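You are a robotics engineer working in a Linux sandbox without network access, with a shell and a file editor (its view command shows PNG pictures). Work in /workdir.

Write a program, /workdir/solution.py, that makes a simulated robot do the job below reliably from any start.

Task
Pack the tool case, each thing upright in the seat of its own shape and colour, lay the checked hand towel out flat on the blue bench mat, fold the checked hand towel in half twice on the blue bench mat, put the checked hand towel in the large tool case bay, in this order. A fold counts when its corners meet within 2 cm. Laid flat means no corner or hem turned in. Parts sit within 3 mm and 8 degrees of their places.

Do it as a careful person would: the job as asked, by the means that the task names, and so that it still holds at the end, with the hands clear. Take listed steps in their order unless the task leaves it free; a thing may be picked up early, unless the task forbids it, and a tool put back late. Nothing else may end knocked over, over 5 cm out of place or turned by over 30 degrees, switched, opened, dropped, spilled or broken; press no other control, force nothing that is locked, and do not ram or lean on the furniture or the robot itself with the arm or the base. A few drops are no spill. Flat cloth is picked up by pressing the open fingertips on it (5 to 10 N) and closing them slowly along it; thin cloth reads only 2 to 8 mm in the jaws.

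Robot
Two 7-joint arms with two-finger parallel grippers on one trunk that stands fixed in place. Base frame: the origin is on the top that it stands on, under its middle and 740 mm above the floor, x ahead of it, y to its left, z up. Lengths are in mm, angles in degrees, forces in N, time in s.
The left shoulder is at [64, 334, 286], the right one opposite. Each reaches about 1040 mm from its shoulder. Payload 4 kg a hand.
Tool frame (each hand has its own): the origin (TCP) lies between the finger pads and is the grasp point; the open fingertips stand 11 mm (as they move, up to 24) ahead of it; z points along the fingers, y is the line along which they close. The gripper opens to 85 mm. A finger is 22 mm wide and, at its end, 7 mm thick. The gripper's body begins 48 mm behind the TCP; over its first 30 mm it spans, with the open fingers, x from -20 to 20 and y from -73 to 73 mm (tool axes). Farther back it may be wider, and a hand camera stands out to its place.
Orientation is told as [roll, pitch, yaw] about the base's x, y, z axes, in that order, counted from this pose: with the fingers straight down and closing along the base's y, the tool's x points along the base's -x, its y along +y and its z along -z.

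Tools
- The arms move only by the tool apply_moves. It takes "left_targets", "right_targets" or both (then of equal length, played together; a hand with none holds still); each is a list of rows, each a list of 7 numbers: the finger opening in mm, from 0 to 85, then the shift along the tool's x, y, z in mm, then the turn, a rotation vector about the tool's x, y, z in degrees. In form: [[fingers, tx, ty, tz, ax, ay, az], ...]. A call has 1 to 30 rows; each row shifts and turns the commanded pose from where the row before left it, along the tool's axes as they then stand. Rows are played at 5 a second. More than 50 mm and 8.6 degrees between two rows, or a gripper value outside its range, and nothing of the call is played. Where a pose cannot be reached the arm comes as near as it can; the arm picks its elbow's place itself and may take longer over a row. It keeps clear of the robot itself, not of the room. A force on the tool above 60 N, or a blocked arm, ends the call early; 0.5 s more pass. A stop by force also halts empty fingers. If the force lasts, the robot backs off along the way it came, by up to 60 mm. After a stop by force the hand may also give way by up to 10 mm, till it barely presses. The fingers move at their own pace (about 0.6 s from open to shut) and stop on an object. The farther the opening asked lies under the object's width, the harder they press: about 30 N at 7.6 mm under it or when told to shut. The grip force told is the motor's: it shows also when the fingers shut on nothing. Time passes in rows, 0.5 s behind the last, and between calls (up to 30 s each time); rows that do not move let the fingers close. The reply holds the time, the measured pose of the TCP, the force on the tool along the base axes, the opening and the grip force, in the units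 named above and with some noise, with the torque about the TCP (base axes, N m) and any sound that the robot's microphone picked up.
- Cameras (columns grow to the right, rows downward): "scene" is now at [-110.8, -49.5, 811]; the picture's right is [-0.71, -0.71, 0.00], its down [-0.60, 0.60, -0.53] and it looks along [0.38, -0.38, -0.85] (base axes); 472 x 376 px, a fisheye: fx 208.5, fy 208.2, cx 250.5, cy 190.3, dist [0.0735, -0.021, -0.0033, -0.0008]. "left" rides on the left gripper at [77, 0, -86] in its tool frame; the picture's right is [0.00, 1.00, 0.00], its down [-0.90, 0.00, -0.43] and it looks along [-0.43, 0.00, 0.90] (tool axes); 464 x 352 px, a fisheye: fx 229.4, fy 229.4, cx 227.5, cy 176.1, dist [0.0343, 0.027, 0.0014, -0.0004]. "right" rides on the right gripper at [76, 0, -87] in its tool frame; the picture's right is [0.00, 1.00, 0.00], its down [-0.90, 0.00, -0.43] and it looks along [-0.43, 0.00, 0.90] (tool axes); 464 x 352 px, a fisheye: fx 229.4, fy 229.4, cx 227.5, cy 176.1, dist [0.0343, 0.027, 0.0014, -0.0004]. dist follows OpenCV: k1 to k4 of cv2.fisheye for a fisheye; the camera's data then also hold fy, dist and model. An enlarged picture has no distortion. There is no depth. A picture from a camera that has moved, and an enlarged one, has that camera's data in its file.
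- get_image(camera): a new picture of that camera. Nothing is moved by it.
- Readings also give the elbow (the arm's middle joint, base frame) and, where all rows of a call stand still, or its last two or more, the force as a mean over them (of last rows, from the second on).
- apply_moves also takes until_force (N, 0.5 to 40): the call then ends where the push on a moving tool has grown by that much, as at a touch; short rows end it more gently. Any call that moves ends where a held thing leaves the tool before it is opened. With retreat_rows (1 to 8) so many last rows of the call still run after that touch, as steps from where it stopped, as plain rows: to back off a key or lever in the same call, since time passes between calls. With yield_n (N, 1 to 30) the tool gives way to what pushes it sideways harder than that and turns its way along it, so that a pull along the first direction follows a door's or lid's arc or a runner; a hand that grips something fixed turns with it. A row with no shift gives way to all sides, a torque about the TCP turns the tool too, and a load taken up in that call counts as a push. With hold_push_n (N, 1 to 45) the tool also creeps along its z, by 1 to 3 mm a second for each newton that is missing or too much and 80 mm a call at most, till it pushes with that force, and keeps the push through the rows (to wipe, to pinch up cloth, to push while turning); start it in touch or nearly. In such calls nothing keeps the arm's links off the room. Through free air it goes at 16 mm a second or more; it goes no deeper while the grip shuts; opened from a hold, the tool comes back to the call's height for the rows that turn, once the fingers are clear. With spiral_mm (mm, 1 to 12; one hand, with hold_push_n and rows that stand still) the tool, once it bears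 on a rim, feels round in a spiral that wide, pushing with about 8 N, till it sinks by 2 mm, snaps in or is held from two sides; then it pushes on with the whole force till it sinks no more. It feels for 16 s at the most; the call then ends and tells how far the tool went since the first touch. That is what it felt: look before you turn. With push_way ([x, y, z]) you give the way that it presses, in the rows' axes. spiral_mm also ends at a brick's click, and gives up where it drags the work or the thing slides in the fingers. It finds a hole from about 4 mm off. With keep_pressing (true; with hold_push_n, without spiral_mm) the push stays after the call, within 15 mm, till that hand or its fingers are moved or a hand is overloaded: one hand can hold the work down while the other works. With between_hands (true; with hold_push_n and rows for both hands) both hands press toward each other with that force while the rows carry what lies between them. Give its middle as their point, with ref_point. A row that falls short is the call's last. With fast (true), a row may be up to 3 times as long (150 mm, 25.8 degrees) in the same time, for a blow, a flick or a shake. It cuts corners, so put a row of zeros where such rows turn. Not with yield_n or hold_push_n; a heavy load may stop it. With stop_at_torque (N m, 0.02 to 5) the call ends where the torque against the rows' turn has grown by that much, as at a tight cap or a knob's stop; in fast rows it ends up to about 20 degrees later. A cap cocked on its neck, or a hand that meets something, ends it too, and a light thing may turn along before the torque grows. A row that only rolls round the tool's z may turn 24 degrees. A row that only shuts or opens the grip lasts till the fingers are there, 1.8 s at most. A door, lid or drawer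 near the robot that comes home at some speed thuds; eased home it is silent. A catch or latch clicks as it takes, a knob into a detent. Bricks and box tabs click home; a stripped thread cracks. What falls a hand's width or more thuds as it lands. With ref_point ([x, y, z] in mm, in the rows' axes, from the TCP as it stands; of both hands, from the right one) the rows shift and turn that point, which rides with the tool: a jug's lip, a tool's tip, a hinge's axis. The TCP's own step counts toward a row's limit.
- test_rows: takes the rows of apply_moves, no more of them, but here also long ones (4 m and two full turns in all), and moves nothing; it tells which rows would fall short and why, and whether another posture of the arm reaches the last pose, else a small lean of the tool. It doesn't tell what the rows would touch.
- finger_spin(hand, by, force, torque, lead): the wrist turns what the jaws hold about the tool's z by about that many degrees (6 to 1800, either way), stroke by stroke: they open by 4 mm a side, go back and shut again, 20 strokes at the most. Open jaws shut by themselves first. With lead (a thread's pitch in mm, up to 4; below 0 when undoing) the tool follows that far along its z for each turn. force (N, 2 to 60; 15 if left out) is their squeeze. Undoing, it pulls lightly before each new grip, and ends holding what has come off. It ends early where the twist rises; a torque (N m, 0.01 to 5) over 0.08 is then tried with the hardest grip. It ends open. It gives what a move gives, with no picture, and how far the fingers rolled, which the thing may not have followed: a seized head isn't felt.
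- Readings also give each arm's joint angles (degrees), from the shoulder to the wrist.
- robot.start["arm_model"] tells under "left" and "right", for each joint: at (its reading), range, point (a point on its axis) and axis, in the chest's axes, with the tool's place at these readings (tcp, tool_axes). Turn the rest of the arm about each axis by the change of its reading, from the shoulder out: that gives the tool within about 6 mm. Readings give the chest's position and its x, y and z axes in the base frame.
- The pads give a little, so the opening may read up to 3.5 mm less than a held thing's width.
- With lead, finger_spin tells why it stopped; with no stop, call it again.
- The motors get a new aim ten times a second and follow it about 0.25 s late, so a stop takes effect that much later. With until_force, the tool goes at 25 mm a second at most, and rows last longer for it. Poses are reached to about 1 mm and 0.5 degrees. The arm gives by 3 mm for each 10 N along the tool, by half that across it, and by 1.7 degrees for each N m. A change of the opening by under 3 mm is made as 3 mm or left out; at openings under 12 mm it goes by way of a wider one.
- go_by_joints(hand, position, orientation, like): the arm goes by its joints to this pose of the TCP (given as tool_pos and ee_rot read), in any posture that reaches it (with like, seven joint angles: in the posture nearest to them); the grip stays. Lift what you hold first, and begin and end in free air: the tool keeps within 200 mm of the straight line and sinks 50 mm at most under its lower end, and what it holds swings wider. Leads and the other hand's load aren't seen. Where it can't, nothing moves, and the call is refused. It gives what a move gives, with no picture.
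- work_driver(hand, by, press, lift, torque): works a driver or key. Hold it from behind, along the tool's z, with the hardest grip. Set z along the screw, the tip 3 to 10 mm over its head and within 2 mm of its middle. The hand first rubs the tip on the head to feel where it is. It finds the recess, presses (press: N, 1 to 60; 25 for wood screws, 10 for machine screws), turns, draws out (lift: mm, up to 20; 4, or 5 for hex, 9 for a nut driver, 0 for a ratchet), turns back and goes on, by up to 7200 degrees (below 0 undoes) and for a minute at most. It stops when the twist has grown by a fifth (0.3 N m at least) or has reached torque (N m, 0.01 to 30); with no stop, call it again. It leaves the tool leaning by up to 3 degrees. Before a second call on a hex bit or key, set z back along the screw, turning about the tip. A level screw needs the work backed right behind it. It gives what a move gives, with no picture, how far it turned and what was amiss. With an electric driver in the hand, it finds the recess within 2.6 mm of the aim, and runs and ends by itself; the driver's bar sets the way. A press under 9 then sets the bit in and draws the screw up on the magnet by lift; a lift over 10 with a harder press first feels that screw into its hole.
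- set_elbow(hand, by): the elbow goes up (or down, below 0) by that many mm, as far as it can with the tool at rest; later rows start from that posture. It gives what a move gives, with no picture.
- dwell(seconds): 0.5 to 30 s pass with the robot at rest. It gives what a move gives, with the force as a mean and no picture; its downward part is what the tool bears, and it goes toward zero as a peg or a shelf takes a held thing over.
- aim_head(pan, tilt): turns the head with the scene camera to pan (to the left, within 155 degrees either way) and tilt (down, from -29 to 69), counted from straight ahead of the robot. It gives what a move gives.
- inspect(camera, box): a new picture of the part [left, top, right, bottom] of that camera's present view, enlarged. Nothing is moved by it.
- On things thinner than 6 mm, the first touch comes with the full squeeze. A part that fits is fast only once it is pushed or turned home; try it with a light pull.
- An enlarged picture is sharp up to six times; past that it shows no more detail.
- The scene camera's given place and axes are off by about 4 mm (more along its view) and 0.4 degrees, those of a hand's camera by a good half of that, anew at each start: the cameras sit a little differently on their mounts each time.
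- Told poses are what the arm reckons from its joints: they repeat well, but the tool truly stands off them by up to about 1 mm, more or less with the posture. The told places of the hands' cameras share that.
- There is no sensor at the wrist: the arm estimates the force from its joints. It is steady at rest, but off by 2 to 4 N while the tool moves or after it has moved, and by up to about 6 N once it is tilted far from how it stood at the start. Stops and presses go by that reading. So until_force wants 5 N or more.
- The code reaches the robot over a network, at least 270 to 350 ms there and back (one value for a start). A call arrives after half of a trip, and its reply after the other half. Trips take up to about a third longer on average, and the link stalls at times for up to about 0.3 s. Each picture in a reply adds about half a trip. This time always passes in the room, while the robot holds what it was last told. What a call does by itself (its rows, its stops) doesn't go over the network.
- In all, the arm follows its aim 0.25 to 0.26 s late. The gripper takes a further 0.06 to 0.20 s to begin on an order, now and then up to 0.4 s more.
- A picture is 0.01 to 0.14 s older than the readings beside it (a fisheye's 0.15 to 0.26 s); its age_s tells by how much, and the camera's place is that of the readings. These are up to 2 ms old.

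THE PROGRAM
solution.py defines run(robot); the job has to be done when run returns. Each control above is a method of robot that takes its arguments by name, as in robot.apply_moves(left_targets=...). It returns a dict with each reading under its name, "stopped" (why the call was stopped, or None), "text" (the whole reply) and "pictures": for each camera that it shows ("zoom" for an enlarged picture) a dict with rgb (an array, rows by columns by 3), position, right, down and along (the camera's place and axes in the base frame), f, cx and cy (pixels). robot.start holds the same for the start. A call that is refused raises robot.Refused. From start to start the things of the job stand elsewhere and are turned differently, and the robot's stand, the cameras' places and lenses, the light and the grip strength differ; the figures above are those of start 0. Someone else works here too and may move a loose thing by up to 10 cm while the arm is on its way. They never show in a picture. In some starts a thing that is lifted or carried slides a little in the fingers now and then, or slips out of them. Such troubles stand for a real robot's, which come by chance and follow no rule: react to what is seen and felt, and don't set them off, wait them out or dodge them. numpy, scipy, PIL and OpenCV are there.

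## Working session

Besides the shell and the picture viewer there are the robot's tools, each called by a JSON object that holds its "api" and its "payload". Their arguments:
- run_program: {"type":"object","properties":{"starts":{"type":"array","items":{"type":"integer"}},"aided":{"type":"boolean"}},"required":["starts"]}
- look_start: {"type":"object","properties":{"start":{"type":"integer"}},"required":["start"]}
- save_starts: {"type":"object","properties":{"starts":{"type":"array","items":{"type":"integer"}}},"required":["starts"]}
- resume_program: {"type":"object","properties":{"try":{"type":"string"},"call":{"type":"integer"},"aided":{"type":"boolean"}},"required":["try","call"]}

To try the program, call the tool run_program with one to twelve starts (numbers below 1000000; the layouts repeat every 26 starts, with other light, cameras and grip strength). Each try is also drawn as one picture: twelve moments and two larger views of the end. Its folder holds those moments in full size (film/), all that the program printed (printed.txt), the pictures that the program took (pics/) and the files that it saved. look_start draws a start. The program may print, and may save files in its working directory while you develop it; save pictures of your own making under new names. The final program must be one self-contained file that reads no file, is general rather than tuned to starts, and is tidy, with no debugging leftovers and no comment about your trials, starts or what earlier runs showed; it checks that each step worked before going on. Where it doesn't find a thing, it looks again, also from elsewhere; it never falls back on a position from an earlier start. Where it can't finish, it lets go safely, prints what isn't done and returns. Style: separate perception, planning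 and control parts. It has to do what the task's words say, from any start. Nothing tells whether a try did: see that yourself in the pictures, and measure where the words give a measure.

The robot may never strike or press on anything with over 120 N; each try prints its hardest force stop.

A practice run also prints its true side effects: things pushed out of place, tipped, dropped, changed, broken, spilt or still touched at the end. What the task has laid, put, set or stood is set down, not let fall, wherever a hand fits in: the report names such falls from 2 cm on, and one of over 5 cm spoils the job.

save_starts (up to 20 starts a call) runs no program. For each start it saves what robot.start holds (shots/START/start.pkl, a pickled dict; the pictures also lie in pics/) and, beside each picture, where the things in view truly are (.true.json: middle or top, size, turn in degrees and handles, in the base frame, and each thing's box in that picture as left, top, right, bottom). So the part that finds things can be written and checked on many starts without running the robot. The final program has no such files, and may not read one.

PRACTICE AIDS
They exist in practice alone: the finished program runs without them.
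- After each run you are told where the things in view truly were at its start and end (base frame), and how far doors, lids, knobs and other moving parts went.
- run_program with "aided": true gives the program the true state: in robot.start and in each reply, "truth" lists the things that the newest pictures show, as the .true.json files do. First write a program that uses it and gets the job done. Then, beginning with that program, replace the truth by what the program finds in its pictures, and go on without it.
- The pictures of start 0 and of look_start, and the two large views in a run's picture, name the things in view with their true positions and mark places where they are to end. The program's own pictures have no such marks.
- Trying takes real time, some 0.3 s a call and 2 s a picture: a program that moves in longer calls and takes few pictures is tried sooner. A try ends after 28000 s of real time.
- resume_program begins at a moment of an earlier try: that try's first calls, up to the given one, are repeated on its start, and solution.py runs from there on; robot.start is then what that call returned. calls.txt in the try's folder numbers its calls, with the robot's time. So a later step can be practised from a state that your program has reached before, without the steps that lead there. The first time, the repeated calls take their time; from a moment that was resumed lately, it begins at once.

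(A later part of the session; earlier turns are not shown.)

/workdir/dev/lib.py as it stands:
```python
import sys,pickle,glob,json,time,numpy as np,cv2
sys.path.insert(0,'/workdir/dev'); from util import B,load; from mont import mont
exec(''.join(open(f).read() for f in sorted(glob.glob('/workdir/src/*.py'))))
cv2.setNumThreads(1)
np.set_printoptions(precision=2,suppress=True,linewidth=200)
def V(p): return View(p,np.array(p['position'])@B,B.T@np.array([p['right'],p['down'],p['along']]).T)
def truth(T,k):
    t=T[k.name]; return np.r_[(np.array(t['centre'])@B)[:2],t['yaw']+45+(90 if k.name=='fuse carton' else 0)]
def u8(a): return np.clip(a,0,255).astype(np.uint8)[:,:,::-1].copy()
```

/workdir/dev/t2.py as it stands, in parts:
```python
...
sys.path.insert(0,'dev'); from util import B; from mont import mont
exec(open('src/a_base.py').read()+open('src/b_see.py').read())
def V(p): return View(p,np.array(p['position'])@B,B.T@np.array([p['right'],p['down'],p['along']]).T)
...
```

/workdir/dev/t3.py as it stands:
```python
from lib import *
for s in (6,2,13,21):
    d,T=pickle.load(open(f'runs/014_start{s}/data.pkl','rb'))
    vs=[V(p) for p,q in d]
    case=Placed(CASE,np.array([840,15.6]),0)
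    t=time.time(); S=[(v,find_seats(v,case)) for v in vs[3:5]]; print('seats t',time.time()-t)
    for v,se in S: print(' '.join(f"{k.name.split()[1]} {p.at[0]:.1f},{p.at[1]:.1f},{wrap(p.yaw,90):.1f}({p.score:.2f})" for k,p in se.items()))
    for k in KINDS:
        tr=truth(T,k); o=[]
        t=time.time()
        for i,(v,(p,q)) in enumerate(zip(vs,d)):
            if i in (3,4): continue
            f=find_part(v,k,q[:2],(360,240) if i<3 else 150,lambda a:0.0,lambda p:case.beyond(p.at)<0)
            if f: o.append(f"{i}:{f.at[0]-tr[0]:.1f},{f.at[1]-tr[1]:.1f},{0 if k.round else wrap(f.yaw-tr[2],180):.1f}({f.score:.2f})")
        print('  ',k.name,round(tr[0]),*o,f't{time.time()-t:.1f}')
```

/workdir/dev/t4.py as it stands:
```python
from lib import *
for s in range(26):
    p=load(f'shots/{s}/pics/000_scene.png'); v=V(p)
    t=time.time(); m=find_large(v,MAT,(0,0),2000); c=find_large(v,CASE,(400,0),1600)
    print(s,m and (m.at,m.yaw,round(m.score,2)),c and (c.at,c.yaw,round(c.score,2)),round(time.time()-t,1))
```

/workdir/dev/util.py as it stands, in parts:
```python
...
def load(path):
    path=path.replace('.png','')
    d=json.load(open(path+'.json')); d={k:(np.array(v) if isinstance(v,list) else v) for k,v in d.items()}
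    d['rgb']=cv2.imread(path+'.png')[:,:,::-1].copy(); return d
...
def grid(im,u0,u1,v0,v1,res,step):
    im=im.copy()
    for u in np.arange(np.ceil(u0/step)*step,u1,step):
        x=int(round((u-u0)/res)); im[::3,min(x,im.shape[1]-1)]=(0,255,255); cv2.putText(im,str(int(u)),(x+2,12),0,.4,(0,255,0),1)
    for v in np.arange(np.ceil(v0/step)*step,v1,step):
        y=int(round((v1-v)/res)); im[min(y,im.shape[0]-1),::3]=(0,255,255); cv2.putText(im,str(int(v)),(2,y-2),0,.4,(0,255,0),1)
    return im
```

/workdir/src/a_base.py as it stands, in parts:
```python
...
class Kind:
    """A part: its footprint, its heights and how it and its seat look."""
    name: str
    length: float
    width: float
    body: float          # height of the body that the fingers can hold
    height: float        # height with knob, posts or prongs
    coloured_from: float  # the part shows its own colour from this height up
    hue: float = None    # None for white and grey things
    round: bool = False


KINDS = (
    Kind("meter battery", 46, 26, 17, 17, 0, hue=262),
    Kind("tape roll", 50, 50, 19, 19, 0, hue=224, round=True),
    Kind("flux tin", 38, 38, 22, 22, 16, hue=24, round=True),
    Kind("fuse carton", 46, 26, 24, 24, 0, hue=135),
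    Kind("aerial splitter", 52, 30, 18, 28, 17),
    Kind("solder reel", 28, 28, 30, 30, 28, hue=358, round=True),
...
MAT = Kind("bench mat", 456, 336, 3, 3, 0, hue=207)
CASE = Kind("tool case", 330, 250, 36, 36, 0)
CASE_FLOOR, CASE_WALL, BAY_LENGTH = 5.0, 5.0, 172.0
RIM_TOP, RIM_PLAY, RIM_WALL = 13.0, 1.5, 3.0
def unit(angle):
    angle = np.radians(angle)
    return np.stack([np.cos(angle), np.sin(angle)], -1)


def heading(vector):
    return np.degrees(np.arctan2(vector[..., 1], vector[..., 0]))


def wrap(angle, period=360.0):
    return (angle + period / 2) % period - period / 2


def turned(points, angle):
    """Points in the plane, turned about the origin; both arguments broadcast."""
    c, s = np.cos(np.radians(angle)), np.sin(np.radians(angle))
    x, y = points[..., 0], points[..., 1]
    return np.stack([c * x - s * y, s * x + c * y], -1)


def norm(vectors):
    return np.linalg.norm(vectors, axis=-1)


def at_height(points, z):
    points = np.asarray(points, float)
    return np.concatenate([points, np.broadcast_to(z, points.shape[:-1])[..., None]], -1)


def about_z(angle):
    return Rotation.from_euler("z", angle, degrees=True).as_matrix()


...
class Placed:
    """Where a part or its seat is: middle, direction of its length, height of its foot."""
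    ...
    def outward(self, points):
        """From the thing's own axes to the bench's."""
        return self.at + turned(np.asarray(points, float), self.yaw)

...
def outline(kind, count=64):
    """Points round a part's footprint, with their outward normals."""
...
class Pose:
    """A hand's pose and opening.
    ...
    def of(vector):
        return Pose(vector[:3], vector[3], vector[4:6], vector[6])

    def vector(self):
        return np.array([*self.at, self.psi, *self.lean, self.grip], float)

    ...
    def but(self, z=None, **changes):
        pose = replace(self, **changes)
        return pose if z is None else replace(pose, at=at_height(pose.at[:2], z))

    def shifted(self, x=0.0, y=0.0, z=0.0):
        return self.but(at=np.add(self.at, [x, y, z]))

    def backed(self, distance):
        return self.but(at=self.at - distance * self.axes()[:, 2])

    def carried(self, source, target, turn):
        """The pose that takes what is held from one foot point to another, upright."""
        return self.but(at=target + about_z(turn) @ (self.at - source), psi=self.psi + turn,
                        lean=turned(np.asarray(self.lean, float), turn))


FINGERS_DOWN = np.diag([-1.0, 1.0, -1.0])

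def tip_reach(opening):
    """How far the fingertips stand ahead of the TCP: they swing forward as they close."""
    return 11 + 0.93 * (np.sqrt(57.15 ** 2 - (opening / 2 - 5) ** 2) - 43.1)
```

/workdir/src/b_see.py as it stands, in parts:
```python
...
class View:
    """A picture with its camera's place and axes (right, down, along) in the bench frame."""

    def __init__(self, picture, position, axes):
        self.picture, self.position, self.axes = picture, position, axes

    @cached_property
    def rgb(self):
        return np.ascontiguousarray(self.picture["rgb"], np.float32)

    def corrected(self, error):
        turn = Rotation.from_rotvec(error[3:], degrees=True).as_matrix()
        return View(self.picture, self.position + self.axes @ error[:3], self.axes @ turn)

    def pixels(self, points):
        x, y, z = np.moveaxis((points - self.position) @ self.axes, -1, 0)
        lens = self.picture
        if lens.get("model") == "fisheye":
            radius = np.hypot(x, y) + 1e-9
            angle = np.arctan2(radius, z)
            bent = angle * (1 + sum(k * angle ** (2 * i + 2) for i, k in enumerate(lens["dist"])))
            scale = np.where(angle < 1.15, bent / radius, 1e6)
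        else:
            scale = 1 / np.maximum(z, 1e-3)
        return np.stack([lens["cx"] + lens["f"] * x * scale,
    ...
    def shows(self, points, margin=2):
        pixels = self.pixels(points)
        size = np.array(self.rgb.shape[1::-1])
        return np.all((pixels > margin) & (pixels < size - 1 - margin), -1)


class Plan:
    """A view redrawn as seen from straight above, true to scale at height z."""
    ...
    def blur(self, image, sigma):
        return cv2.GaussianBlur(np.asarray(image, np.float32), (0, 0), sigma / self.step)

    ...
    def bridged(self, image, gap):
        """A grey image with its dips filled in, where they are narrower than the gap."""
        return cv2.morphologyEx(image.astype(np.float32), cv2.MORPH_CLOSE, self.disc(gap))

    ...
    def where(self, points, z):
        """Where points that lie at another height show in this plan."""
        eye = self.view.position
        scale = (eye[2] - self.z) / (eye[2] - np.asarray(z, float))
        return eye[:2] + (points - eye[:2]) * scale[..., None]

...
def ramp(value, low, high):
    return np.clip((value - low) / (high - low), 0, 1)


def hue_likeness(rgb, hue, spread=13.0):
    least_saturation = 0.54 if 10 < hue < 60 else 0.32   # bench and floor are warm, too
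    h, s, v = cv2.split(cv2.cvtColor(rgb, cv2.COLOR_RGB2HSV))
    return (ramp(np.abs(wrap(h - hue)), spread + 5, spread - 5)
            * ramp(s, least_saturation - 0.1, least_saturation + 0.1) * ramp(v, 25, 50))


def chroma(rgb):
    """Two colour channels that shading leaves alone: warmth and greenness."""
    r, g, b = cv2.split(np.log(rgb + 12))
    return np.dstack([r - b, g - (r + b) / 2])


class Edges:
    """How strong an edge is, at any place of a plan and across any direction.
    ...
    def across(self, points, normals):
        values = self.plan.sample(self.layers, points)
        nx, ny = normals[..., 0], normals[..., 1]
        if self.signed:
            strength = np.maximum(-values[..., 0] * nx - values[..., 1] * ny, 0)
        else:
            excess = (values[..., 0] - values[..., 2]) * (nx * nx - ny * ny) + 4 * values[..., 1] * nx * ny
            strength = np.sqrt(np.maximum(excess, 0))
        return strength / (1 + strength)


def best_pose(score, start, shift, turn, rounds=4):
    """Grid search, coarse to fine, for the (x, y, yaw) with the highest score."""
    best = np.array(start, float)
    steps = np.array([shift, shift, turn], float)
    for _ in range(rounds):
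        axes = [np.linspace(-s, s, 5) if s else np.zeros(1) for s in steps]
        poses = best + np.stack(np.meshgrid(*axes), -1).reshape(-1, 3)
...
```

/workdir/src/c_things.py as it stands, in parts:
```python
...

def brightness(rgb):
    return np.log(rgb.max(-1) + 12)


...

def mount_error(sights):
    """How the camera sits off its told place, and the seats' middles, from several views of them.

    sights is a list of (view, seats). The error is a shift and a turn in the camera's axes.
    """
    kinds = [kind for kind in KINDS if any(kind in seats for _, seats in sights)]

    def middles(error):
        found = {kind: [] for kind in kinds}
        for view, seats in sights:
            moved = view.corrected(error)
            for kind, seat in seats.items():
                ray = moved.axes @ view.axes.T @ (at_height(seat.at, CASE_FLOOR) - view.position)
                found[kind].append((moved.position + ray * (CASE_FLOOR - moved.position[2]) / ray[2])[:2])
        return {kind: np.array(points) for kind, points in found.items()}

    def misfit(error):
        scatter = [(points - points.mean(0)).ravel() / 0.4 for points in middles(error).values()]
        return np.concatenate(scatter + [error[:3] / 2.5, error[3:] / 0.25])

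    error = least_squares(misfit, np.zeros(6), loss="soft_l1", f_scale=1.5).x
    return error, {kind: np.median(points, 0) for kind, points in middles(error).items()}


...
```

View /workdir/view/a.png

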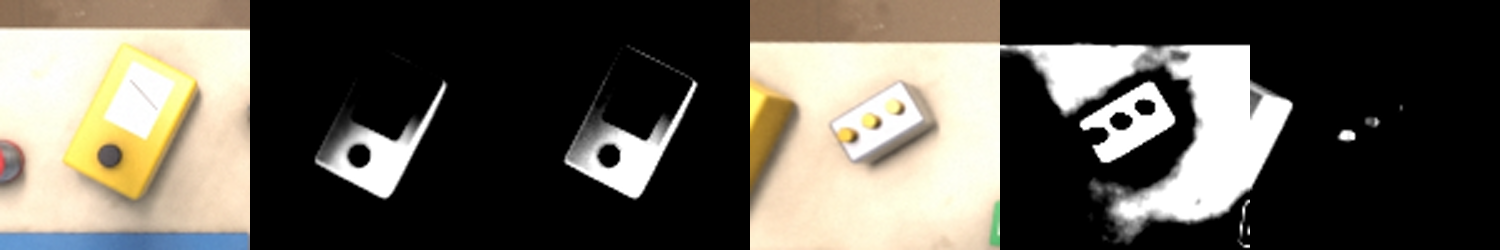

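```bash
cd /workdir; python3 - <<'E'
s=open('src/b_see.py').read()
a=s.index('def hue_likeness'); b=s.index('def chroma')
s=s[:a]+'''def hue_likeness(rgb, hue, spread, least_saturation):
    h, s, v = cv2.split(cv2.cvtColor(rgb, cv2.COLOR_RGB2HSV))
    return (ramp(np.abs(wrap(h - hue)), spread + 4, spread - 4)
            * ramp(s, least_saturation - 0.07, least_saturation + 0.07) * ramp(v, 25, 50))


def brightness(rgb):
    return np.log(rgb.max(-1) + 12)


def saturation(rgb):
    return np.ptp(rgb, axis=-1) / (rgb.max(-1) + 1)


'''+s[b:]
s=s.replace('''    def corrected(self''','''    @cached_property
    def bench(self):
        """The colour of the bare bench in this picture's light, or a usual one if none shows."""
        small = self.rgb[::4, ::4]
        warmth, light = chroma(small)[..., 0], brightness(small)
        bare = (light > np.percentile(light, 95) - 0.4) & (warmth > 0.03) & (warmth < 0.45)
        if bare.mean() < 0.04:
            return np.float32([[[1.0, 0.94, 0.82]]]) * np.percentile(small.max(-1), 97)
        return np.median(small[bare], 0)[None, None]

    def corrected(self''')
s=s.replace('''        return strength / (1 + strength)
''','''        return strength / (1 + strength)

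    def ways(self):
        """Each cell's edge as a vector at twice its angle, of a length under 1."""
        xx, xy, yy = cv2.split(self.layers)
        total = xx + yy + 1e-6
        scale = 1 / (np.sqrt(total) + total)
        return (xx - yy) * scale, 2 * xy * scale
''')
open('src/b_see.py','w').write(s)
s=open('src/c_things.py').read()
a=s.index('def brightness'); b=s.index('def mount_error')
s=s[:a]+'''def gold(plan):
    return hue_likeness(plan.rgb, 51, 13, saturation(plan.view.bench).item() + 0.2)


def likeness(plan, kind):
    """0 to 1 for each cell of a plan: how much it has the colour of this kind of thing."""
    rgb, bench = plan.blur(plan.rgb, max(0.7, plan.step * 0.6)), plan.view.bench
    light = brightness(rgb) - brightness(bench)
    if kind is CASE:
        return ramp(light, -0.45, -0.7) * ramp(np.abs(chroma(rgb)[..., 0] + 0.08), 0.4, 0.28)
    if kind.hue is None:
        cooler = chroma(bench)[..., 0] - chroma(rgb)[..., 0]
        pale = ramp(cooler, 0.015, 0.06) * ramp(saturation(rgb), 0.32, 0.24) * ramp(light, -0.85, -0.55)
        return np.maximum(pale, gold(plan)) if kind.posts else pale
    if 10 < kind.hue < 60:  # bench and floor are warm, too
        like = hue_likeness(rgb, kind.hue, 13, saturation(bench).item() + 0.24)
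        return like * ramp(light, -0.5, -0.3) if kind.hue < 35 else like
    return hue_likeness(rgb, kind.hue, 12 if 200 < kind.hue < 240 else 16, 0.3)


def edge_channels(plan, kind):
    colour, light = (0.08, 0.15) if kind.hue is None else (0.3, 1.5)
    return np.dstack([chroma(plan.rgb) / colour, brightness(plan.rgb) / light])


def matches(plan, inside, kind, count, edges=None):
    """The places where a footprint is best filled with `inside`, ringed by the rest and lined by edges."""
    ring_width = max(6.0, 0.08 * kind.width)
    reach = int((np.hypot(kind.length, kind.width) / 2 + ring_width) / plan.step) + 1
    cells = plan.step * np.stack(np.meshgrid(*[np.arange(-reach, reach + 1)] * 2), -1)
    inside = np.where(plan.seen, inside, 0.3).astype(np.float32)
    ways = edges.ways() if edges else ()

    def swept(image, kernel):
        return cv2.filter2D(image, -1, kernel.astype(np.float32), borderType=cv2.BORDER_CONSTANT)

    best, best_yaw = np.full(inside.shape, -np.inf), np.zeros(inside.shape)
    for yaw in [0.0] if kind.round else np.arange(0.0, 180.0, 10.0 if kind in KINDS else 5.0):
        beyond = Placed(kind, np.zeros(2), yaw).beyond(cells)
        core, ring = beyond < 0, (beyond > 1) & (beyond < 1 + ring_width)
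        score = swept(inside, core / core.sum() - ring / ring.sum())
        if edges:
            line = np.abs(beyond) < plan.step / 2
            double = unit(2 * heading(np.dstack(np.gradient(beyond)[::-1]))) * (line / line.sum())[..., None]
            score = score / 2 + swept(ways[0], double[..., 0]) + swept(ways[1], double[..., 1])
        best_yaw[score > best] = yaw
        best = np.maximum(best, score)
    found = []
    for _ in range(count):
        cell = np.unravel_index(np.argmax(best), best.shape)
        if best[cell] < 0.25:
            break
        found.append(Placed(kind, plan.grid[cell], best_yaw[cell], score=float(best[cell])))
        best[norm(plan.grid - plan.grid[cell]) < kind.width] = -np.inf
    return found


def fit_outline(coarse, fine, guess, edge_points, shift, turn):
    """Move a guess until the edges that it should show lie on a plan's edges."""
    points, normals = outline(guess.kind)
    pose = np.r_[guess.at, guess.yaw]
    turn = 0 if guess.kind.round else turn
    for edges, reach in ((coarse, 1.0), (fine, 0.2)):

        def score(poses):
            ways = turned(normals, poses[:, 2:])
            ring = poses[:, None, :2] + turned(points, poses[:, 2:])
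            return np.mean([edges.across(shown, ways).mean(-1) for shown in edge_points(ring, ways)], 0)

        pose, value = best_pose(score, pose, shift * reach, turn * reach)
    return replace(guess, at=pose[:2], yaw=pose[2], score=value)


def fit_thing(view, guess, shift=6.0, turn=10.0):
    """The exact place of an upright thing, from the outline of its top and its foot."""
    kind = guess.kind
    top, low = guess.foot + kind.body, guess.foot + kind.coloured_from
    step = max(0.5, kind.length / 300)
    plan = Plan(view, guess.at, np.hypot(kind.length, kind.width) + 2 * shift + 50, top, step)

    def edge_points(ring, ways):
        facing = np.sum((view.position[:2] - ring) * ways, -1) > 0
        if kind.hue is None:
            return ring, plan.where(ring, np.where(facing, guess.foot, top))
        return (plan.where(ring, np.where(facing, low, top)),)

    channels, sigma = edge_channels(plan, kind), 1.4 * step
    coarse, fine = Edges(plan, channels, max(sigma, shift / 4)), Edges(plan, channels, sigma)
    return fit_outline(coarse, fine, guess, edge_points, shift, turn)


def colour_score(view, part):
    """How well a part's top has its colour and its surroundings don't: 0 to 1."""
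    kind = part.kind
    plan = Plan(view, part.at, kind.length + 50, part.foot + kind.body, 1.5)
    like, beyond = likeness(plan, kind), part.beyond(plan.grid)
    if kind.hue is not None:
        like = plan.bridged(like, 0.75 * kind.width)
    elif kind.posts != (0.03 < gold(plan)[beyond < 0].mean() < 0.35):
        return 0.0
    around = like[(beyond > 3) & (beyond < 12)].mean()
    return max(0.0, like[beyond < -1].mean() - (0.3 if kind.hue is None else 0.8) * around)


def find_part(view, kind, middle, size, foot_at, ruled_out=lambda part: False):
    """The best sight of this part in a stretch of the bench, or None."""
    plan = Plan(view, middle, size, foot_at(middle) + kind.body, 2.0)
    inside, edges = likeness(plan, kind), None
    if kind.hue is None:
        edges = Edges(plan, edge_channels(plan, kind), 2.0)
    else:
        inside = plan.bridged(inside, 0.75 * kind.width)
    best = None
    for rough in matches(plan, inside, kind, 4, edges):
        rough.foot = foot_at(rough.at)
        if not view.shows(at_height(rough.outward(outline(kind, 16)[0]), plan.z)).all():
            continue
        if colour_score(view, rough) < 0.2:
            continue
        part = fit_thing(view, rough, shift=8.0, turn=12.0)
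        part.score = np.sqrt(part.score * colour_score(view, part))
        if part.score > 0.5 and not ruled_out(part) and (best is None or part.score > best.score):
            best = part
    return best


def find_large(view, kind, middle, size):
    """The mat or the case, roughly, from a wide picture."""
    plan = Plan(view, middle, size, kind.height * 0.7, 6.0)
    inside = likeness(plan, kind)
    found = matches(plan, plan.bridged(inside, 66) if kind is CASE else inside, kind, 1)
    return found[0] if found and found[0].score > 0.4 else None


def fit_seat(view, guess, shift=4.0, turn=4.0):
    """The exact place of an empty seat, from its coloured patch; the rim hides a little of it."""
    plan = Plan(view, guess.at, guess.kind.length * 1.2 + 2 * shift + 20, CASE_FLOOR, 0.5)

    def edge_points(ring, ways):
        patch, rim = ring + 0.4 * ways, plan.where(ring + RIM_PLAY * ways, RIM_TOP)
        hidden = np.sum((rim - patch) * ways, -1, keepdims=True) < 0
        return (np.where(hidden, rim, patch),)

    shade, beyond = np.log(plan.rgb + 12), guess.beyond(plan.grid)
    floor = np.median(shade[(beyond > 3) & (beyond < 10)], 0)
    contrast = np.median(shade[beyond < -4], 0) - floor
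    way = contrast - (0 if guess.kind.hue is None else 0.8 * contrast.mean())
    patch = (shade - floor) @ way / max(contrast @ way, 0.1)
    coarse, fine = Edges(plan, 3 * ramp(patch, 0.3, 0.9), max(1.0, shift / 3)), Edges(plan, 2 * patch, 0.7)
    return replace(fit_outline(coarse, fine, guess, edge_points, shift, turn), foot=CASE_FLOOR)


def find_seats(view, body, kinds=KINDS):
    """The empty seats that this view shows inside the case's body, by their colours and sizes."""
    plan = Plan(view, body.at, CASE.length + 90, CASE_FLOOR, 2.0)
    light, within = brightness(plan.rgb), body.beyond(plan.grid) < 5
    if not np.any(within & plan.seen):
        return {}
    lifted = light - np.median(light[within & plan.seen])
    pale = ramp(lifted, 0.35, 0.6) * ramp(saturation(plan.rgb), 0.35, 0.25)
    seats = {}
    for kind in kinds:
        inside = within * (pale if kind.hue is None else hue_likeness(plan.rgb, kind.hue, 16, 0.3))
        for rough in matches(plan, inside, kind, 1):
            if rough.score > 0.75:
                seats[kind] = fit_seat(view, rough, 4.0, 8.0)
    return seats


'''+s[b:]
open('src/c_things.py','w').write(s)
s=open('src/a_base.py').read()
s=s.replace("    round: bool = False\n","    round: bool = False\n    posts: bool = False  # gold posts on top\n").replace("18, 28, 17)","18, 28, 17, posts=True)").replace("hue=46","hue=50").replace("hue=24,","hue=26,")
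open('src/a_base.py','w').write(s)
E
python3 dev/t3.py; python3 dev/t4.py | cut -c1-60 | awk 'NR%4==0'
```

```text
seats t 0.6474432945251465
battery 898.5,-15.9,-0.0(0.51) roll 966.6,31.2,0.0(0.49) tin 969.3,-29.2,0.0(0.51) carton 975.0,98.1,-0.0(0.50) splitter 900.9,31.9,-0.3(0.58) reel 969.0,-77.4,0.0(0.50) finder 906.4,92.3,-0.3(0.49) adaptor 900.6,-68.3,-0.2(0.56)
battery 897.6,-14.5,0.3(0.57) roll 966.3,30.7,0.0(0.51) tin 969.1,-30.3,0.0(0.53) carton 974.8,98.1,0.0(0.51) splitter 900.2,31.0,-0.0(0.57) finder 905.6,92.0,-0.3(0.48)
   meter battery 858 1:1.9,0.8,-0.4(0.72) 2:0.9,1.9,-0.6(0.58) 9:0.9,1.1,-0.3(0.74) t0.3
   tape roll 602 0:0.8,0.7,0.0(0.78) 8:0.0,1.0,0.0(0.84) t0.1
   flux tin 611 0:2.3,1.0,0.0(0.83) 1:0.9,2.4,0.0(0.72) 5:1.7,0.7,0.0(0.85) t0.1
   fuse carton 779 1:1.4,1.4,-0.7(0.71) 7:1.2,0.3,-0.5(0.75) t0.3
   aerial splitter 702 1:-0.3,1.1,0.4(0.75) 6:-0.2,0.7,-0.1(0.75) t0.6
   solder reel 531 0:0.8,0.9,0.0(0.80) t0.1
   signal finder 419 t0.2
   power adaptor 977 1:-199.3,-44.3,-15.0(0.52) 2:2.1,0.6,-0.5(0.86) 10:1.6,0.3,-0.7(0.84) t0.8
seats t 0.6122469902038574
battery 898.8,-18.4,0.0(0.47) roll 966.6,29.1,0.0(0.46) tin 969.8,-31.4,0.0(0.52) carton 974.5,96.1,0.1(0.45) reel 969.9,-79.6,0.0(0.49) finder 905.9,89.5,0.0(0.45) adaptor 901.3,-71.1,0.2(0.52)
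battery 898.2,-16.9,0.5(0.51) roll 966.1,28.4,0.0(0.47) tin 969.4,-32.2,0.0(0.53) carton 974.3,95.6,0.0(0.48) splitter 900.2,28.3,0.0(0.54) reel 969.3,-77.7,0.0(0.39) finder 905.4,89.2,0.1(0.45)
   meter battery 921 2:1.5,-2.1,0.1(0.58) 9:1.8,-2.7,0.1(0.70) t0.3
   tape roll 822 1:1.9,-2.3,0.0(0.78) 2:0.5,-2.5,0.0(0.69) 8:1.5,-2.8,0.0(0.82) t0.1
   flux tin 412 t0.0
   fuse carton 774 1:0.7,-2.0,0.4(0.67) 7:1.5,-2.8,-0.1(0.74) t0.3
   aerial splitter 682 0:2.2,-2.2,0.1(0.73) 1:1.1,-1.1,-0.3(0.68) 5:-94.0,-9.2,-31.9(0.70) 6:0.8,-2.5,0.1(0.70) t0.7
   solder reel 493 0:1.9,-2.8,0.0(0.76) t0.1
   signal finder 581 0:2.1,-3.0,0.1(0.63) 5:2.4,-3.4,0.1(0.79) t0.3
   power adaptor 989 0:-330.7,-45.6,2.2(0.51) 1:-222.9,-45.8,2.8(0.52) 2:2.1,-1.9,0.6(0.82) 10:2.3,-2.4,0.8(0.83) t1.1
seats t 0.6369593143463135
battery 897.5,-16.9,0.0(0.49) roll 965.5,30.8,0.0(0.48) tin 968.6,-29.8,0.0(0.51) carton 973.5,98.0,0.1(0.48) splitter 899.7,31.0,0.0(0.53) reel 968.6,-78.1,0.0(0.50) finder 904.8,91.7,0.0(0.47) adaptor 899.8,-69.3,0.0(0.54)
battery 898.3,-14.9,0.0(0.53) roll 966.4,30.5,0.0(0.48) tin 969.6,-30.2,0.0(0.52) carton 974.5,97.6,0.0(0.49) splitter 900.4,30.4,0.3(0.56) reel 968.5,-76.9,0.0(0.41) finder 905.8,91.3,0.0(0.46) adaptor 900.5,-68.4,-2.5(0.33)
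   meter battery 933 2:0.2,-0.1,-0.7(0.67) 10:0.1,-0.2,-0.2(0.70) t0.3
   tape roll 838 1:0.7,-0.6,0.0(0.80) 2:-1.1,-0.9,0.0(0.74) 9:-0.9,-0.3,0.0(0.84) t0.1
   flux tin 834 1:0.8,0.0,0.0(0.84) 2:-0.0,-0.5,0.0(0.75) 6:0.9,-0.7,0.0(0.85) t0.1
   fuse carton 757 1:0.1,-0.4,0.0(0.60) 8:0.3,-0.9,0.0(0.75) t0.3
   aerial splitter 707 1:-0.6,1.0,0.3(0.74) 5:-134.9,-49.9,67.7(0.67) 7:0.1,0.1,-0.1(0.76) t0.7
   solder reel 433 0:-0.4,0.5,0.0(0.75) t0.1
   signal finder 584 0:0.5,-0.4,-0.3(0.78) 5:0.2,-0.8,-0.3(0.82) t0.3
   power adaptor 998 2:0.1,-0.6,-0.1(0.85) 5:-410.5,-21.5,-24.5(0.51) 11:0.0,-0.8,-0.0(0.78) t0.9
seats t 0.5958402156829834
battery 894.2,-16.9,0.0(0.49) roll 961.3,30.3,0.0(0.45) tin 964.5,-29.7,0.0(0.50) carton 969.2,96.6,0.4(0.46) reel 964.5,-77.4,0.0(0.49) finder 901.2,90.3,0.0(0.47) adaptor 896.5,-68.8,0.1(0.53)
battery 895.3,-12.5,0.0(0.56) roll 962.3,32.5,0.0(0.42) tin 965.5,-27.2,0.0(0.48) carton 970.2,98.4,0.3(0.46) splitter 897.5,32.3,0.1(0.54) reel 965.7,-74.8,0.0(0.47) finder 902.3,92.1,0.3(0.48)
   meter battery 950 2:-4.0,-1.0,0.9(0.70) 8:-3.0,-1.1,0.6(0.73) t0.3
   tape roll 865 1:-3.2,-0.6,0.0(0.83) 2:-3.2,-1.6,0.0(0.75) 7:-3.9,-1.9,0.0(0.82) t0.2
   flux tin 613 0:-3.3,-0.7,0.0(0.82) 1:-2.3,-1.1,0.0(0.70) 5:-2.9,-1.3,0.0(0.82) t0.1
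   fuse carton 716 1:-3.0,-0.9,0.1(0.69) 6:-3.4,-1.4,-0.1(0.73) t0.3
   aerial splitter 537 0:-3.5,-0.1,0.4(0.76) t0.5
   solder reel 519 0:-2.8,-0.2,0.0(0.77) t0.1
   signal finder 423 t0.2
   power adaptor 990 2:-3.9,-0.7,0.2(0.81) 9:-3.0,-0.9,0.3(0.77) t0.7
3 (array([422.,  50.]), np.float64(0.0), 1.0) (array([818., 
7 (array([434.,  50.]), np.float64(0.0), 1.0) (array([830., 
11 (array([434.,  44.]), np.float64(0.0), 1.0) (array([830.,
15 (array([428.,  38.]), np.float64(0.0), 1.0) (array([824.,
19 (array([434.,  50.]), np.float64(0.0), 1.0) (array([830.,
23 (array([422.,  44.]), np.float64(0.0), 1.0) (array([824.,
```

```bash
cd /workdir; sed -i 's/if rough.score > 0.75:/if rough.score > 0.6:/' src/c_things.py
cat > src/e_plan.py <<'E'


# =============================================================================
# Planning: reach, room for the fingers, and grips on the parts
# =============================================================================

class Reach:
    """A quick guess of what an arm reaches, from its shoulder, its links and its wrist."""

    def __init__(self, model, chest_position, chest_axes):
        points = np.array(model["point"], float)
        self.shoulder = chest_position + chest_axes @ np.r_[points[0, :2], points[1, 2]]
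        self.hand_length = norm(np.array(model["tcp"]) - points[5])
        upper, fore = norm(points[3] - points[1]), norm(points[5] - points[3])
        self.longest = upper + fore
        self.shortest = np.sqrt(upper ** 2 + fore ** 2 + 2 * upper * fore * unit(model["range"][3][1])[0])

    def wrist(self, pose):
        return pose.backed(self.hand_length).at - self.shoulder

    def spare(self, pose):
        """How far the wrist stays from the nearest and farthest that it can be."""
        distance = norm(self.wrist(pose))
        return min(distance - self.shortest, self.longest - distance)

    def winding(self, pose):
        """The last joint's angle, about; it stops short of half a turn either way."""
        return pose.psi - 180 - heading(self.wrist(pose))

    def unwound(self, pose):
        return pose.but(psi=pose.psi - 360 * np.round(self.winding(pose) / 360))

    def eased(self, pose, spare=25.0):
        """The pose with as little more lean as brings it well into reach."""
        outward = unit(heading(pose.at[:2] - self.shoulder[:2]))
        far = norm(self.wrist(pose)) > (self.shortest + self.longest) / 2
        for lean in np.arange(0.0, 50.0, 2.0):
            eased = pose.but(lean=pose.lean + outward * (lean if far else -lean))
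            if self.spare(eased) >= spare:
                break
        return eased


def hand_points(opening):
    """Points on the fingers, the gripper's body and the camera, in the tool's axes."""
    tip = tip_reach(opening)
    points = []
    for rise in (0, 8, 15, 23, 31, 40, 48, 62):
        thickness, half_width = np.interp(rise, (15, 48), (7.5, 31)), 11 if rise < 35 else 20
        points += [(x, side * (opening / 2 + out), tip - rise)
                   for x in (-half_width, 0, half_width) for out in (0, thickness) for side in (-1, 1)]
    points += [(x, y, z) for x, z in ((-20, -48), (20, -48), (-38, -80), (38, -80), (60, -70), (92, -80))
               for y in (-35, 0, 35)]
    return np.array(points, float)


def clearance(pose, things):
    """The least gap between the hand and upright things, and between its body and the bench."""
    local = hand_points(pose.grip)
    points = pose.at + local @ pose.axes().T
    least = points[local[:, 2] < -20, 2].min() - MAT.height - 5
    for thing in things:
        beside, above = thing.beyond(points[:, :2]), points[:, 2] - thing.foot - thing.kind.height
        least = min(least, np.maximum(beside, above).min())
    return least


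@dataclass(eq=False)
class Grip:
    """A way to take a part: the hand's pose at it, open, and the part's width between the fingers."""
    part: Placed
    pose: Pose
    width: float
    cost: float = 0.0

    def holding(self):
        return self.pose.but(grip=self.width - 6.0)

    def at(self, place, turn):
        """The holding pose that stands the part on a place, turned by that much."""
        return self.holding().carried(at_height(self.part.at, self.part.foot),
                                      at_height(place.at, place.foot), turn)

    def moved_to(self, part):
        turn = 0.0 if part.kind.round else wrap(part.yaw - self.part.yaw, 180)
        return replace(self, part=part, pose=self.at(part, turn).but(grip=self.pose.grip))


@dataclass(eq=False)
class Transfer:
    """A grip, and the place and turn with which the part is set down."""
    grip: Grip
    place: Placed
    turn: float
    cost: float
    seated: bool

    def pose(self):
        return self.grip.at(self.place, self.turn)


def tight(gap, wanted):
    return max(0.0, wanted - gap) / wanted


def arm_cost(reach, pose):
    """What speaks against a pose; infinite where the arm would not get there."""
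    spare, winding = min(reach.spare(pose), reach.spare(pose.shifted(z=50))), abs(reach.winding(pose))
    if spare < 5 or winding > 168:
        return np.inf
    return 3 * tight(spare, 35) ** 2 + 2 * ramp(winding, 120, 168) + winding / 400


def grips(part, things, reach):
    """Ways to take a part with the pads flat on its sides, the best first."""
    kind = part.kind
    if kind.round:
        sides = [(psi, kind.width) for psi in np.arange(0.0, 360.0, 15.0)]
    else:
        sides = [(part.yaw + quarter * 90, kind.length if quarter % 2 else kind.width) for quarter in range(4)]
    found = []
    for psi, width in sides:
        if width > 70:
            continue
        tip_height = max(RIM_TOP - CASE_FLOOR - 1, kind.body - 18)
        for lean in (0, -10, 10, -20, 20, -32, 32, -45, -55):
            upright = Pose(np.zeros(3), psi, lean * unit(psi))
            fingers, dip = upright.axes()[:, 2], 11 * abs(unit(lean)[1])
            tip = at_height(part.at + 8 * fingers[:2], part.foot + tip_height + dip * (1 - ramp(abs(lean), 0, 150)))
            pose = reach.unwound(upright.but(at=tip - tip_reach(width) * fingers))
            cost = arm_cost(reach, pose) + (lean / 30) ** 2 + 0.3 * (width > kind.width)
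            if cost == np.inf:
                continue
            for play in (7.0, 5.0, 3.5):
                pose = pose.but(grip=min(85.0, width + 2 * play))
                gap = clearance(pose, things)
                if gap >= play:
                    break
            if gap >= 1.0:
                found.append(Grip(part, pose, width, cost + 5 * tight(min(gap, play), 6) ** 2))
    return sorted(found, key=lambda grip: grip.cost)


def transfers(ways, place, things, reach, seated):
    """Ways to stand a part on a place with one of these grips, the best first."""
    found = []
    for grip in ways[:24]:
        part = grip.part
        turns = np.arange(-180.0, 181.0, 15.0) if part.kind.round else \
            wrap(place.yaw - part.yaw, 180) + np.array([-180.0, 0.0, 180.0])
        rated = [(arm_cost(reach, grip.at(place, turn)) + abs(turn) / 300, turn) for turn in turns]
        for cost, turn in sorted(pair for pair in rated if pair[0] < np.inf)[:8]:
            gap = clearance(grip.at(place, turn).but(grip=grip.width + 6), things)
            if gap >= 1.0:
                found.append(Transfer(grip, place, turn, grip.cost + cost + 4 * tight(gap, 6) ** 2, seated))
    return sorted(found, key=lambda transfer: transfer.cost)


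def carry_path(transfer, things):
    """From the lift to a hover from which the camera looks straight down on the place, past the part."""
    grip, part, place = transfer.grip, transfer.grip.part, transfer.place
    ahead = unit(transfer.pose().psi) * (part.kind.length / 2 + 36)
    shares = np.linspace(0, 1, 3 + int(abs(transfer.turn) / 25))
    line = part.at + np.outer(np.linspace(0, 1, 30), place.at + ahead - part.at)
    below = [thing.foot + thing.kind.height for thing in things
             if thing.beyond(line).min() < part.kind.length / 2 + 40]
    height = max(below + [MAT.height + 10]) + 9
    return [grip.at(Placed(part.kind, part.at + share * (place.at + ahead - part.at), foot=height),
                    share * transfer.turn) for share in shares]
E
cat > src/g_control.py <<'E'


# =============================================================================
# Control: arms and cameras
# =============================================================================

class Trouble(Exception):
    """A step didn't work out."""


class Arms:
    """Moves the hands to poses in the bench frame, and takes their cameras' pictures."""

    def __init__(self, robot):
        self.robot, self.state = robot, robot.start
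        self.grip = {hand: 85.0 for hand in HANDS}
        self.camera_error = {hand: np.zeros(6) for hand in HANDS}
        self.cameras = {}
        self.set_frame(0.0)

    def set_frame(self, yaw):
        self.frame = about_z(yaw)
        start = self.robot.start
        chest = (np.array(start["chest position"]) @ self.frame, self.frame.T @ np.array(start["chest axes"]).T)
        self.reach = {hand: Reach(start["arm_model"][hand], *chest) for hand in HANDS}

    def pose(self, hand):
        """The hand's measured pose, with the opening that it was last told."""
        turn = Rotation.from_euler("xyz", self.state[hand + "_ee_rot"], degrees=True).as_matrix()
        axes = self.frame.T @ turn @ FINGERS_DOWN
        lean = unit(heading(axes[:2, 2])) * np.degrees(np.arccos(np.clip(-axes[2, 2], -1, 1)))
        level = Pose(np.zeros(3), 0.0, lean).axes() @ axes.T
        pose = Pose(np.array(self.state[hand + "_tool_pos"]) @ self.frame, 0.0, lean, self.grip[hand])
        spin = FINGERS_DOWN @ pose.axes().T @ axes @ FINGERS_DOWN
        return self.reach[hand].unwound(pose.but(psi=heading(spin[:2, 0])))

    def width(self, hand):
        return self.state[hand + "_gripper_width"]

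    def force(self, hand):
        return np.array(self.state[hand + "_contact_force"]) @ self.frame

    def _steps(self, paths, step, turn):
        """Waypoints cut into rows that both hands play together, each list led by the present pose."""
        lines = {hand: [self.pose(hand).vector()] for hand in paths}
        for targets in zip(*paths.values()):
            changes = {hand: target.vector() - lines[hand][-1] for hand, target in zip(paths, targets)}
            count = max(max(norm(c[:3]) / step, (abs(c[3]) + norm(c[4:6])) / turn) for c in changes.values())
            count = max(1, int(np.ceil(count - 0.03)))
            for hand, change in changes.items():
                lines[hand] += list(lines[hand][-1] + np.outer(np.arange(1, count + 1) / count, change))
        return {hand: [Pose.of(vector) for vector in line] for hand, line in lines.items()}

    @staticmethod
    def _rows(poses):
        rows = []
        for before, after in zip(poses, poses[1:]):
            axes = before.axes()
            turn = Rotation.from_matrix(axes.T @ after.axes()).as_rotvec(degrees=True)
            rows.append([float(x) for x in (np.clip(after.grip, 0, 85), *((after.at - before.at) @ axes), *turn)])
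        return rows

    def move(self, paths, step=45.0, **options):
        """Play each hand's list of poses; False if the move was stopped on the way."""
        lines = self._steps(paths, step, 8.0)
        count = len(next(iter(lines.values()))) - 1
        for first in range(0, count, 30):
            chunk = {hand: line[first:first + 31] for hand, line in lines.items()}
            self.state = self.robot.apply_moves(
                **{hand + "_targets": self._rows(poses) for hand, poses in chunk.items()}, **options)
            self.grip.update({hand: poses[-1].grip for hand, poses in chunk.items()})
            if self.state["stopped"]:
                return False
        return True

    def go(self, paths, step=45.0):
        """A move through free air."""
        if not self.move(paths, step):
            raise Trouble(f"a move was stopped: {self.state['stopped']}")

    def settle(self, hand, pose, within=0.4):
        for _ in range(3):
            now = self.pose(hand)
            if norm(now.at - pose.at) < within and abs(now.psi - pose.psi) + norm(now.lean - pose.lean) < 0.5:
                break
            self.go({hand: [pose]})

    def can(self, paths):
        lines = self._steps(paths, 400.0, 45.0)
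        try:
            reply = self.robot.test_rows(**{hand + "_targets": self._rows(line) for hand, line in lines.items()})
        except self.robot.Refused:
            return False
        return "fall short" not in reply["text"]

    def _view(self, picture):
        axes = np.array([picture["right"], picture["down"], picture["along"]], float).T
        return View(picture, np.array(picture["position"]) @ self.frame, self.frame.T @ axes)

    def wide_view(self, camera):
        view = self._view(self.robot.get_image(camera=camera)["pictures"][camera])
        if camera not in HANDS:
            return view
        pose = self.pose(camera)
        self.cameras[camera] = (view.picture, (view.position - pose.at) @ pose.axes(), pose.axes().T @ view.axes)
        return view.corrected(self.camera_error[camera])

    def camera_at(self, hand, pose):
        """The hand's camera as it would stand at a pose."""
        if hand not in self.cameras:
            self.wide_view(hand)
        picture, position, axes = self.cameras[hand]
        return View(picture, pose.at + pose.axes() @ position, pose.axes() @ axes)

    def close_view(self, hand, middle, radius, z=0.0):
        """An enlarged picture of a circle on the bench."""
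        camera = self.camera_at(hand, self.pose(hand))
        size = np.array(camera.picture["rgb"].shape[1::-1])
        pixels = np.clip(camera.pixels(at_height(middle + radius * unit(np.arange(0, 360, 30)), z)), 0, size)
        side = np.clip(np.ptp(pixels, axis=0).max(), 60, 260)
        corner = np.clip((pixels.min(0) + pixels.max(0) - side) / 2, 0, size - side)
        box = [int(x) for x in (*corner, *(corner + side))]
        picture = self.robot.inspect(camera=hand, box=box)["pictures"]["zoom"]
        return self._view(picture).corrected(self.camera_error[hand])
E
python3 - <<'E'
s=open('/workdir/src/g_control.py').read()
s=s.replace("        level = Pose(np.zeros(3), 0.0, lean).axes() @ axes.T\n","")
open('/workdir/src/g_control.py','w').write(s)
s=open('/workdir/src/a_base.py').read()
s=s.replace("FINGERS_DOWN = ","HANDS = (\"left\", \"right\")\nFINGERS_DOWN = ")
open('/workdir/src/a_base.py','w').write(s)
import pickle
st=pickle.load(open('/workdir/shots/3/start.pkl','rb')); print(st.keys()); print(st['chest axes'],st['chest position'])
E
cat runs/013_start0/printed.txt | tail -12 | cut -c1-300; grep -h "hold\|push" runs/01*/printed.txt | head -5 | cut -c1-400
```

```text
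dict_keys(['stopped', 'text', 'clock', 'left_tool_pos', 'left_ee_rot', 'left_contact_force', 'left_moment', 'left_gripper_width', 'left_gripper_force', 'left_joint angles', 'left_elbow', 'right_tool_pos', 'right_ee_rot', 'right_contact_force', 'right_moment', 'right_gripper_width', 'right_gripper_force', 'right_joint angles', 'right_elbow', 'chest position', 'chest axes', 'head pan, tilt', 'pictures', 'arm_model'])
[[1.0, 0.0002, 0.0], [-0.0002, 1.0, 0.0], [0.0, 0.0, 1.0]] [-0.0, -0.1, 285.8]
[164.5 rt7.5] release l [273.0, 185.2, 124.7, 178.3, -1.1, -25.3, 36.5] F[-1.7, 0.7, -1.1] gf0.1 j[35, 36, -7, 98, -27, 51, 24] r [557.3, 176.4, 127.1, 178.1, -1.0, -25.3, 36.5] F[0.4, 1.4, 0.0] gf0.0 j[30, 49, 28, 75, -6, 81, -51] 
[166.9 rt1.3]  l [100.2, 198.9, 295.8, 179.9, -0.4, -0.1, 85.2] F[-0.4, 1.5, -0.4] gf0.1 j[54, 1, -5, 108, 0, 72, -14] r [470.2, 70.3, 327.8, 179.8, -0.1, -0.2, 85.2] F[-0.5, 2.3, -0.1] gf0.1 j[35, 2, 29, 101, -1, 78, -52] 
   towel [[222, 215, 17], [233, 217, 19], [614, 203, 15], [611, 197, 25]] mid [416. 148.   6.] open 0.51 top 25.0 {}
[171.6 rt2.5]  r [236.4, 154.5, 97.4, 267.3, -0.0, -0.1, 36.5] F[0.3, 0.4, 1.3] gf0.0 j[44, 25, -9, 122, 7, 34, -16] 
[173.0 rt1.3] near r [236.5, 155.1, 27.5, 267.3, 0.2, -0.1, 36.8] F[-0.8, 1.2, 7.5] gf0.9 j[47, 35, -6, 125, 10, 21, -18] 
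[180.0 rt14.9] pinch r [237.2, 155.7, 29.3, 267.4, 0.1, -0.2, 4.0] F[0.7, 0.8, 6.9] gf10.4 j[47, 35, -6, 124, 9, 21, -18] 
   towel [[217, 200, 28], [230, 209, 12], [603, 202, 15], [599, 194, 25]] mid [404. 150.   6.] open 0.47 top 36.0 {}
[185.7 rt13.9] fold2 r [581.0, 139.9, 30.3, 267.5, -25.3, 1.0, 4.0] F[-2.7, 1.4, 3.0] gf10.5 j[-16, 54, -13, 85, -7, 62, 53] 
   towel [[566, 186, 38], [566, 185, 36], [608, 202, 14], [604, 199, 22]] mid [509. 146.   8.] open 0.26 top 44.0 {}
[188.5 rt5.5] release r [581.4, 140.3, 130.0, 267.4, -25.1, 1.1, 36.0] F[-0.2, 1.2, -2.0] gf0.1 j[-16, 44, -14, 82, -7, 74, 50] 
[192.3 rt1.9]  l [100.4, 199.0, 295.6, 179.9, -0.5, -0.1, 85.2] F[-0.3, 1.4, -0.4] gf0.1 j[54, 1, -5, 108, 0, 72, -14] r [470.1, 69.2, 327.5, 179.8, -0.1, 0.0, 85.2] F[-1.5, 0.9, 0.1] gf0.1 j[9, 2, 1, 100, 0, 77, -53] 
   towel [[621, 191, 17], [600, 199, 27], [618, 204, 12], [613, 203, 19]] mid [519. 146.   8.] open 0.26 top 28.0 {}
```

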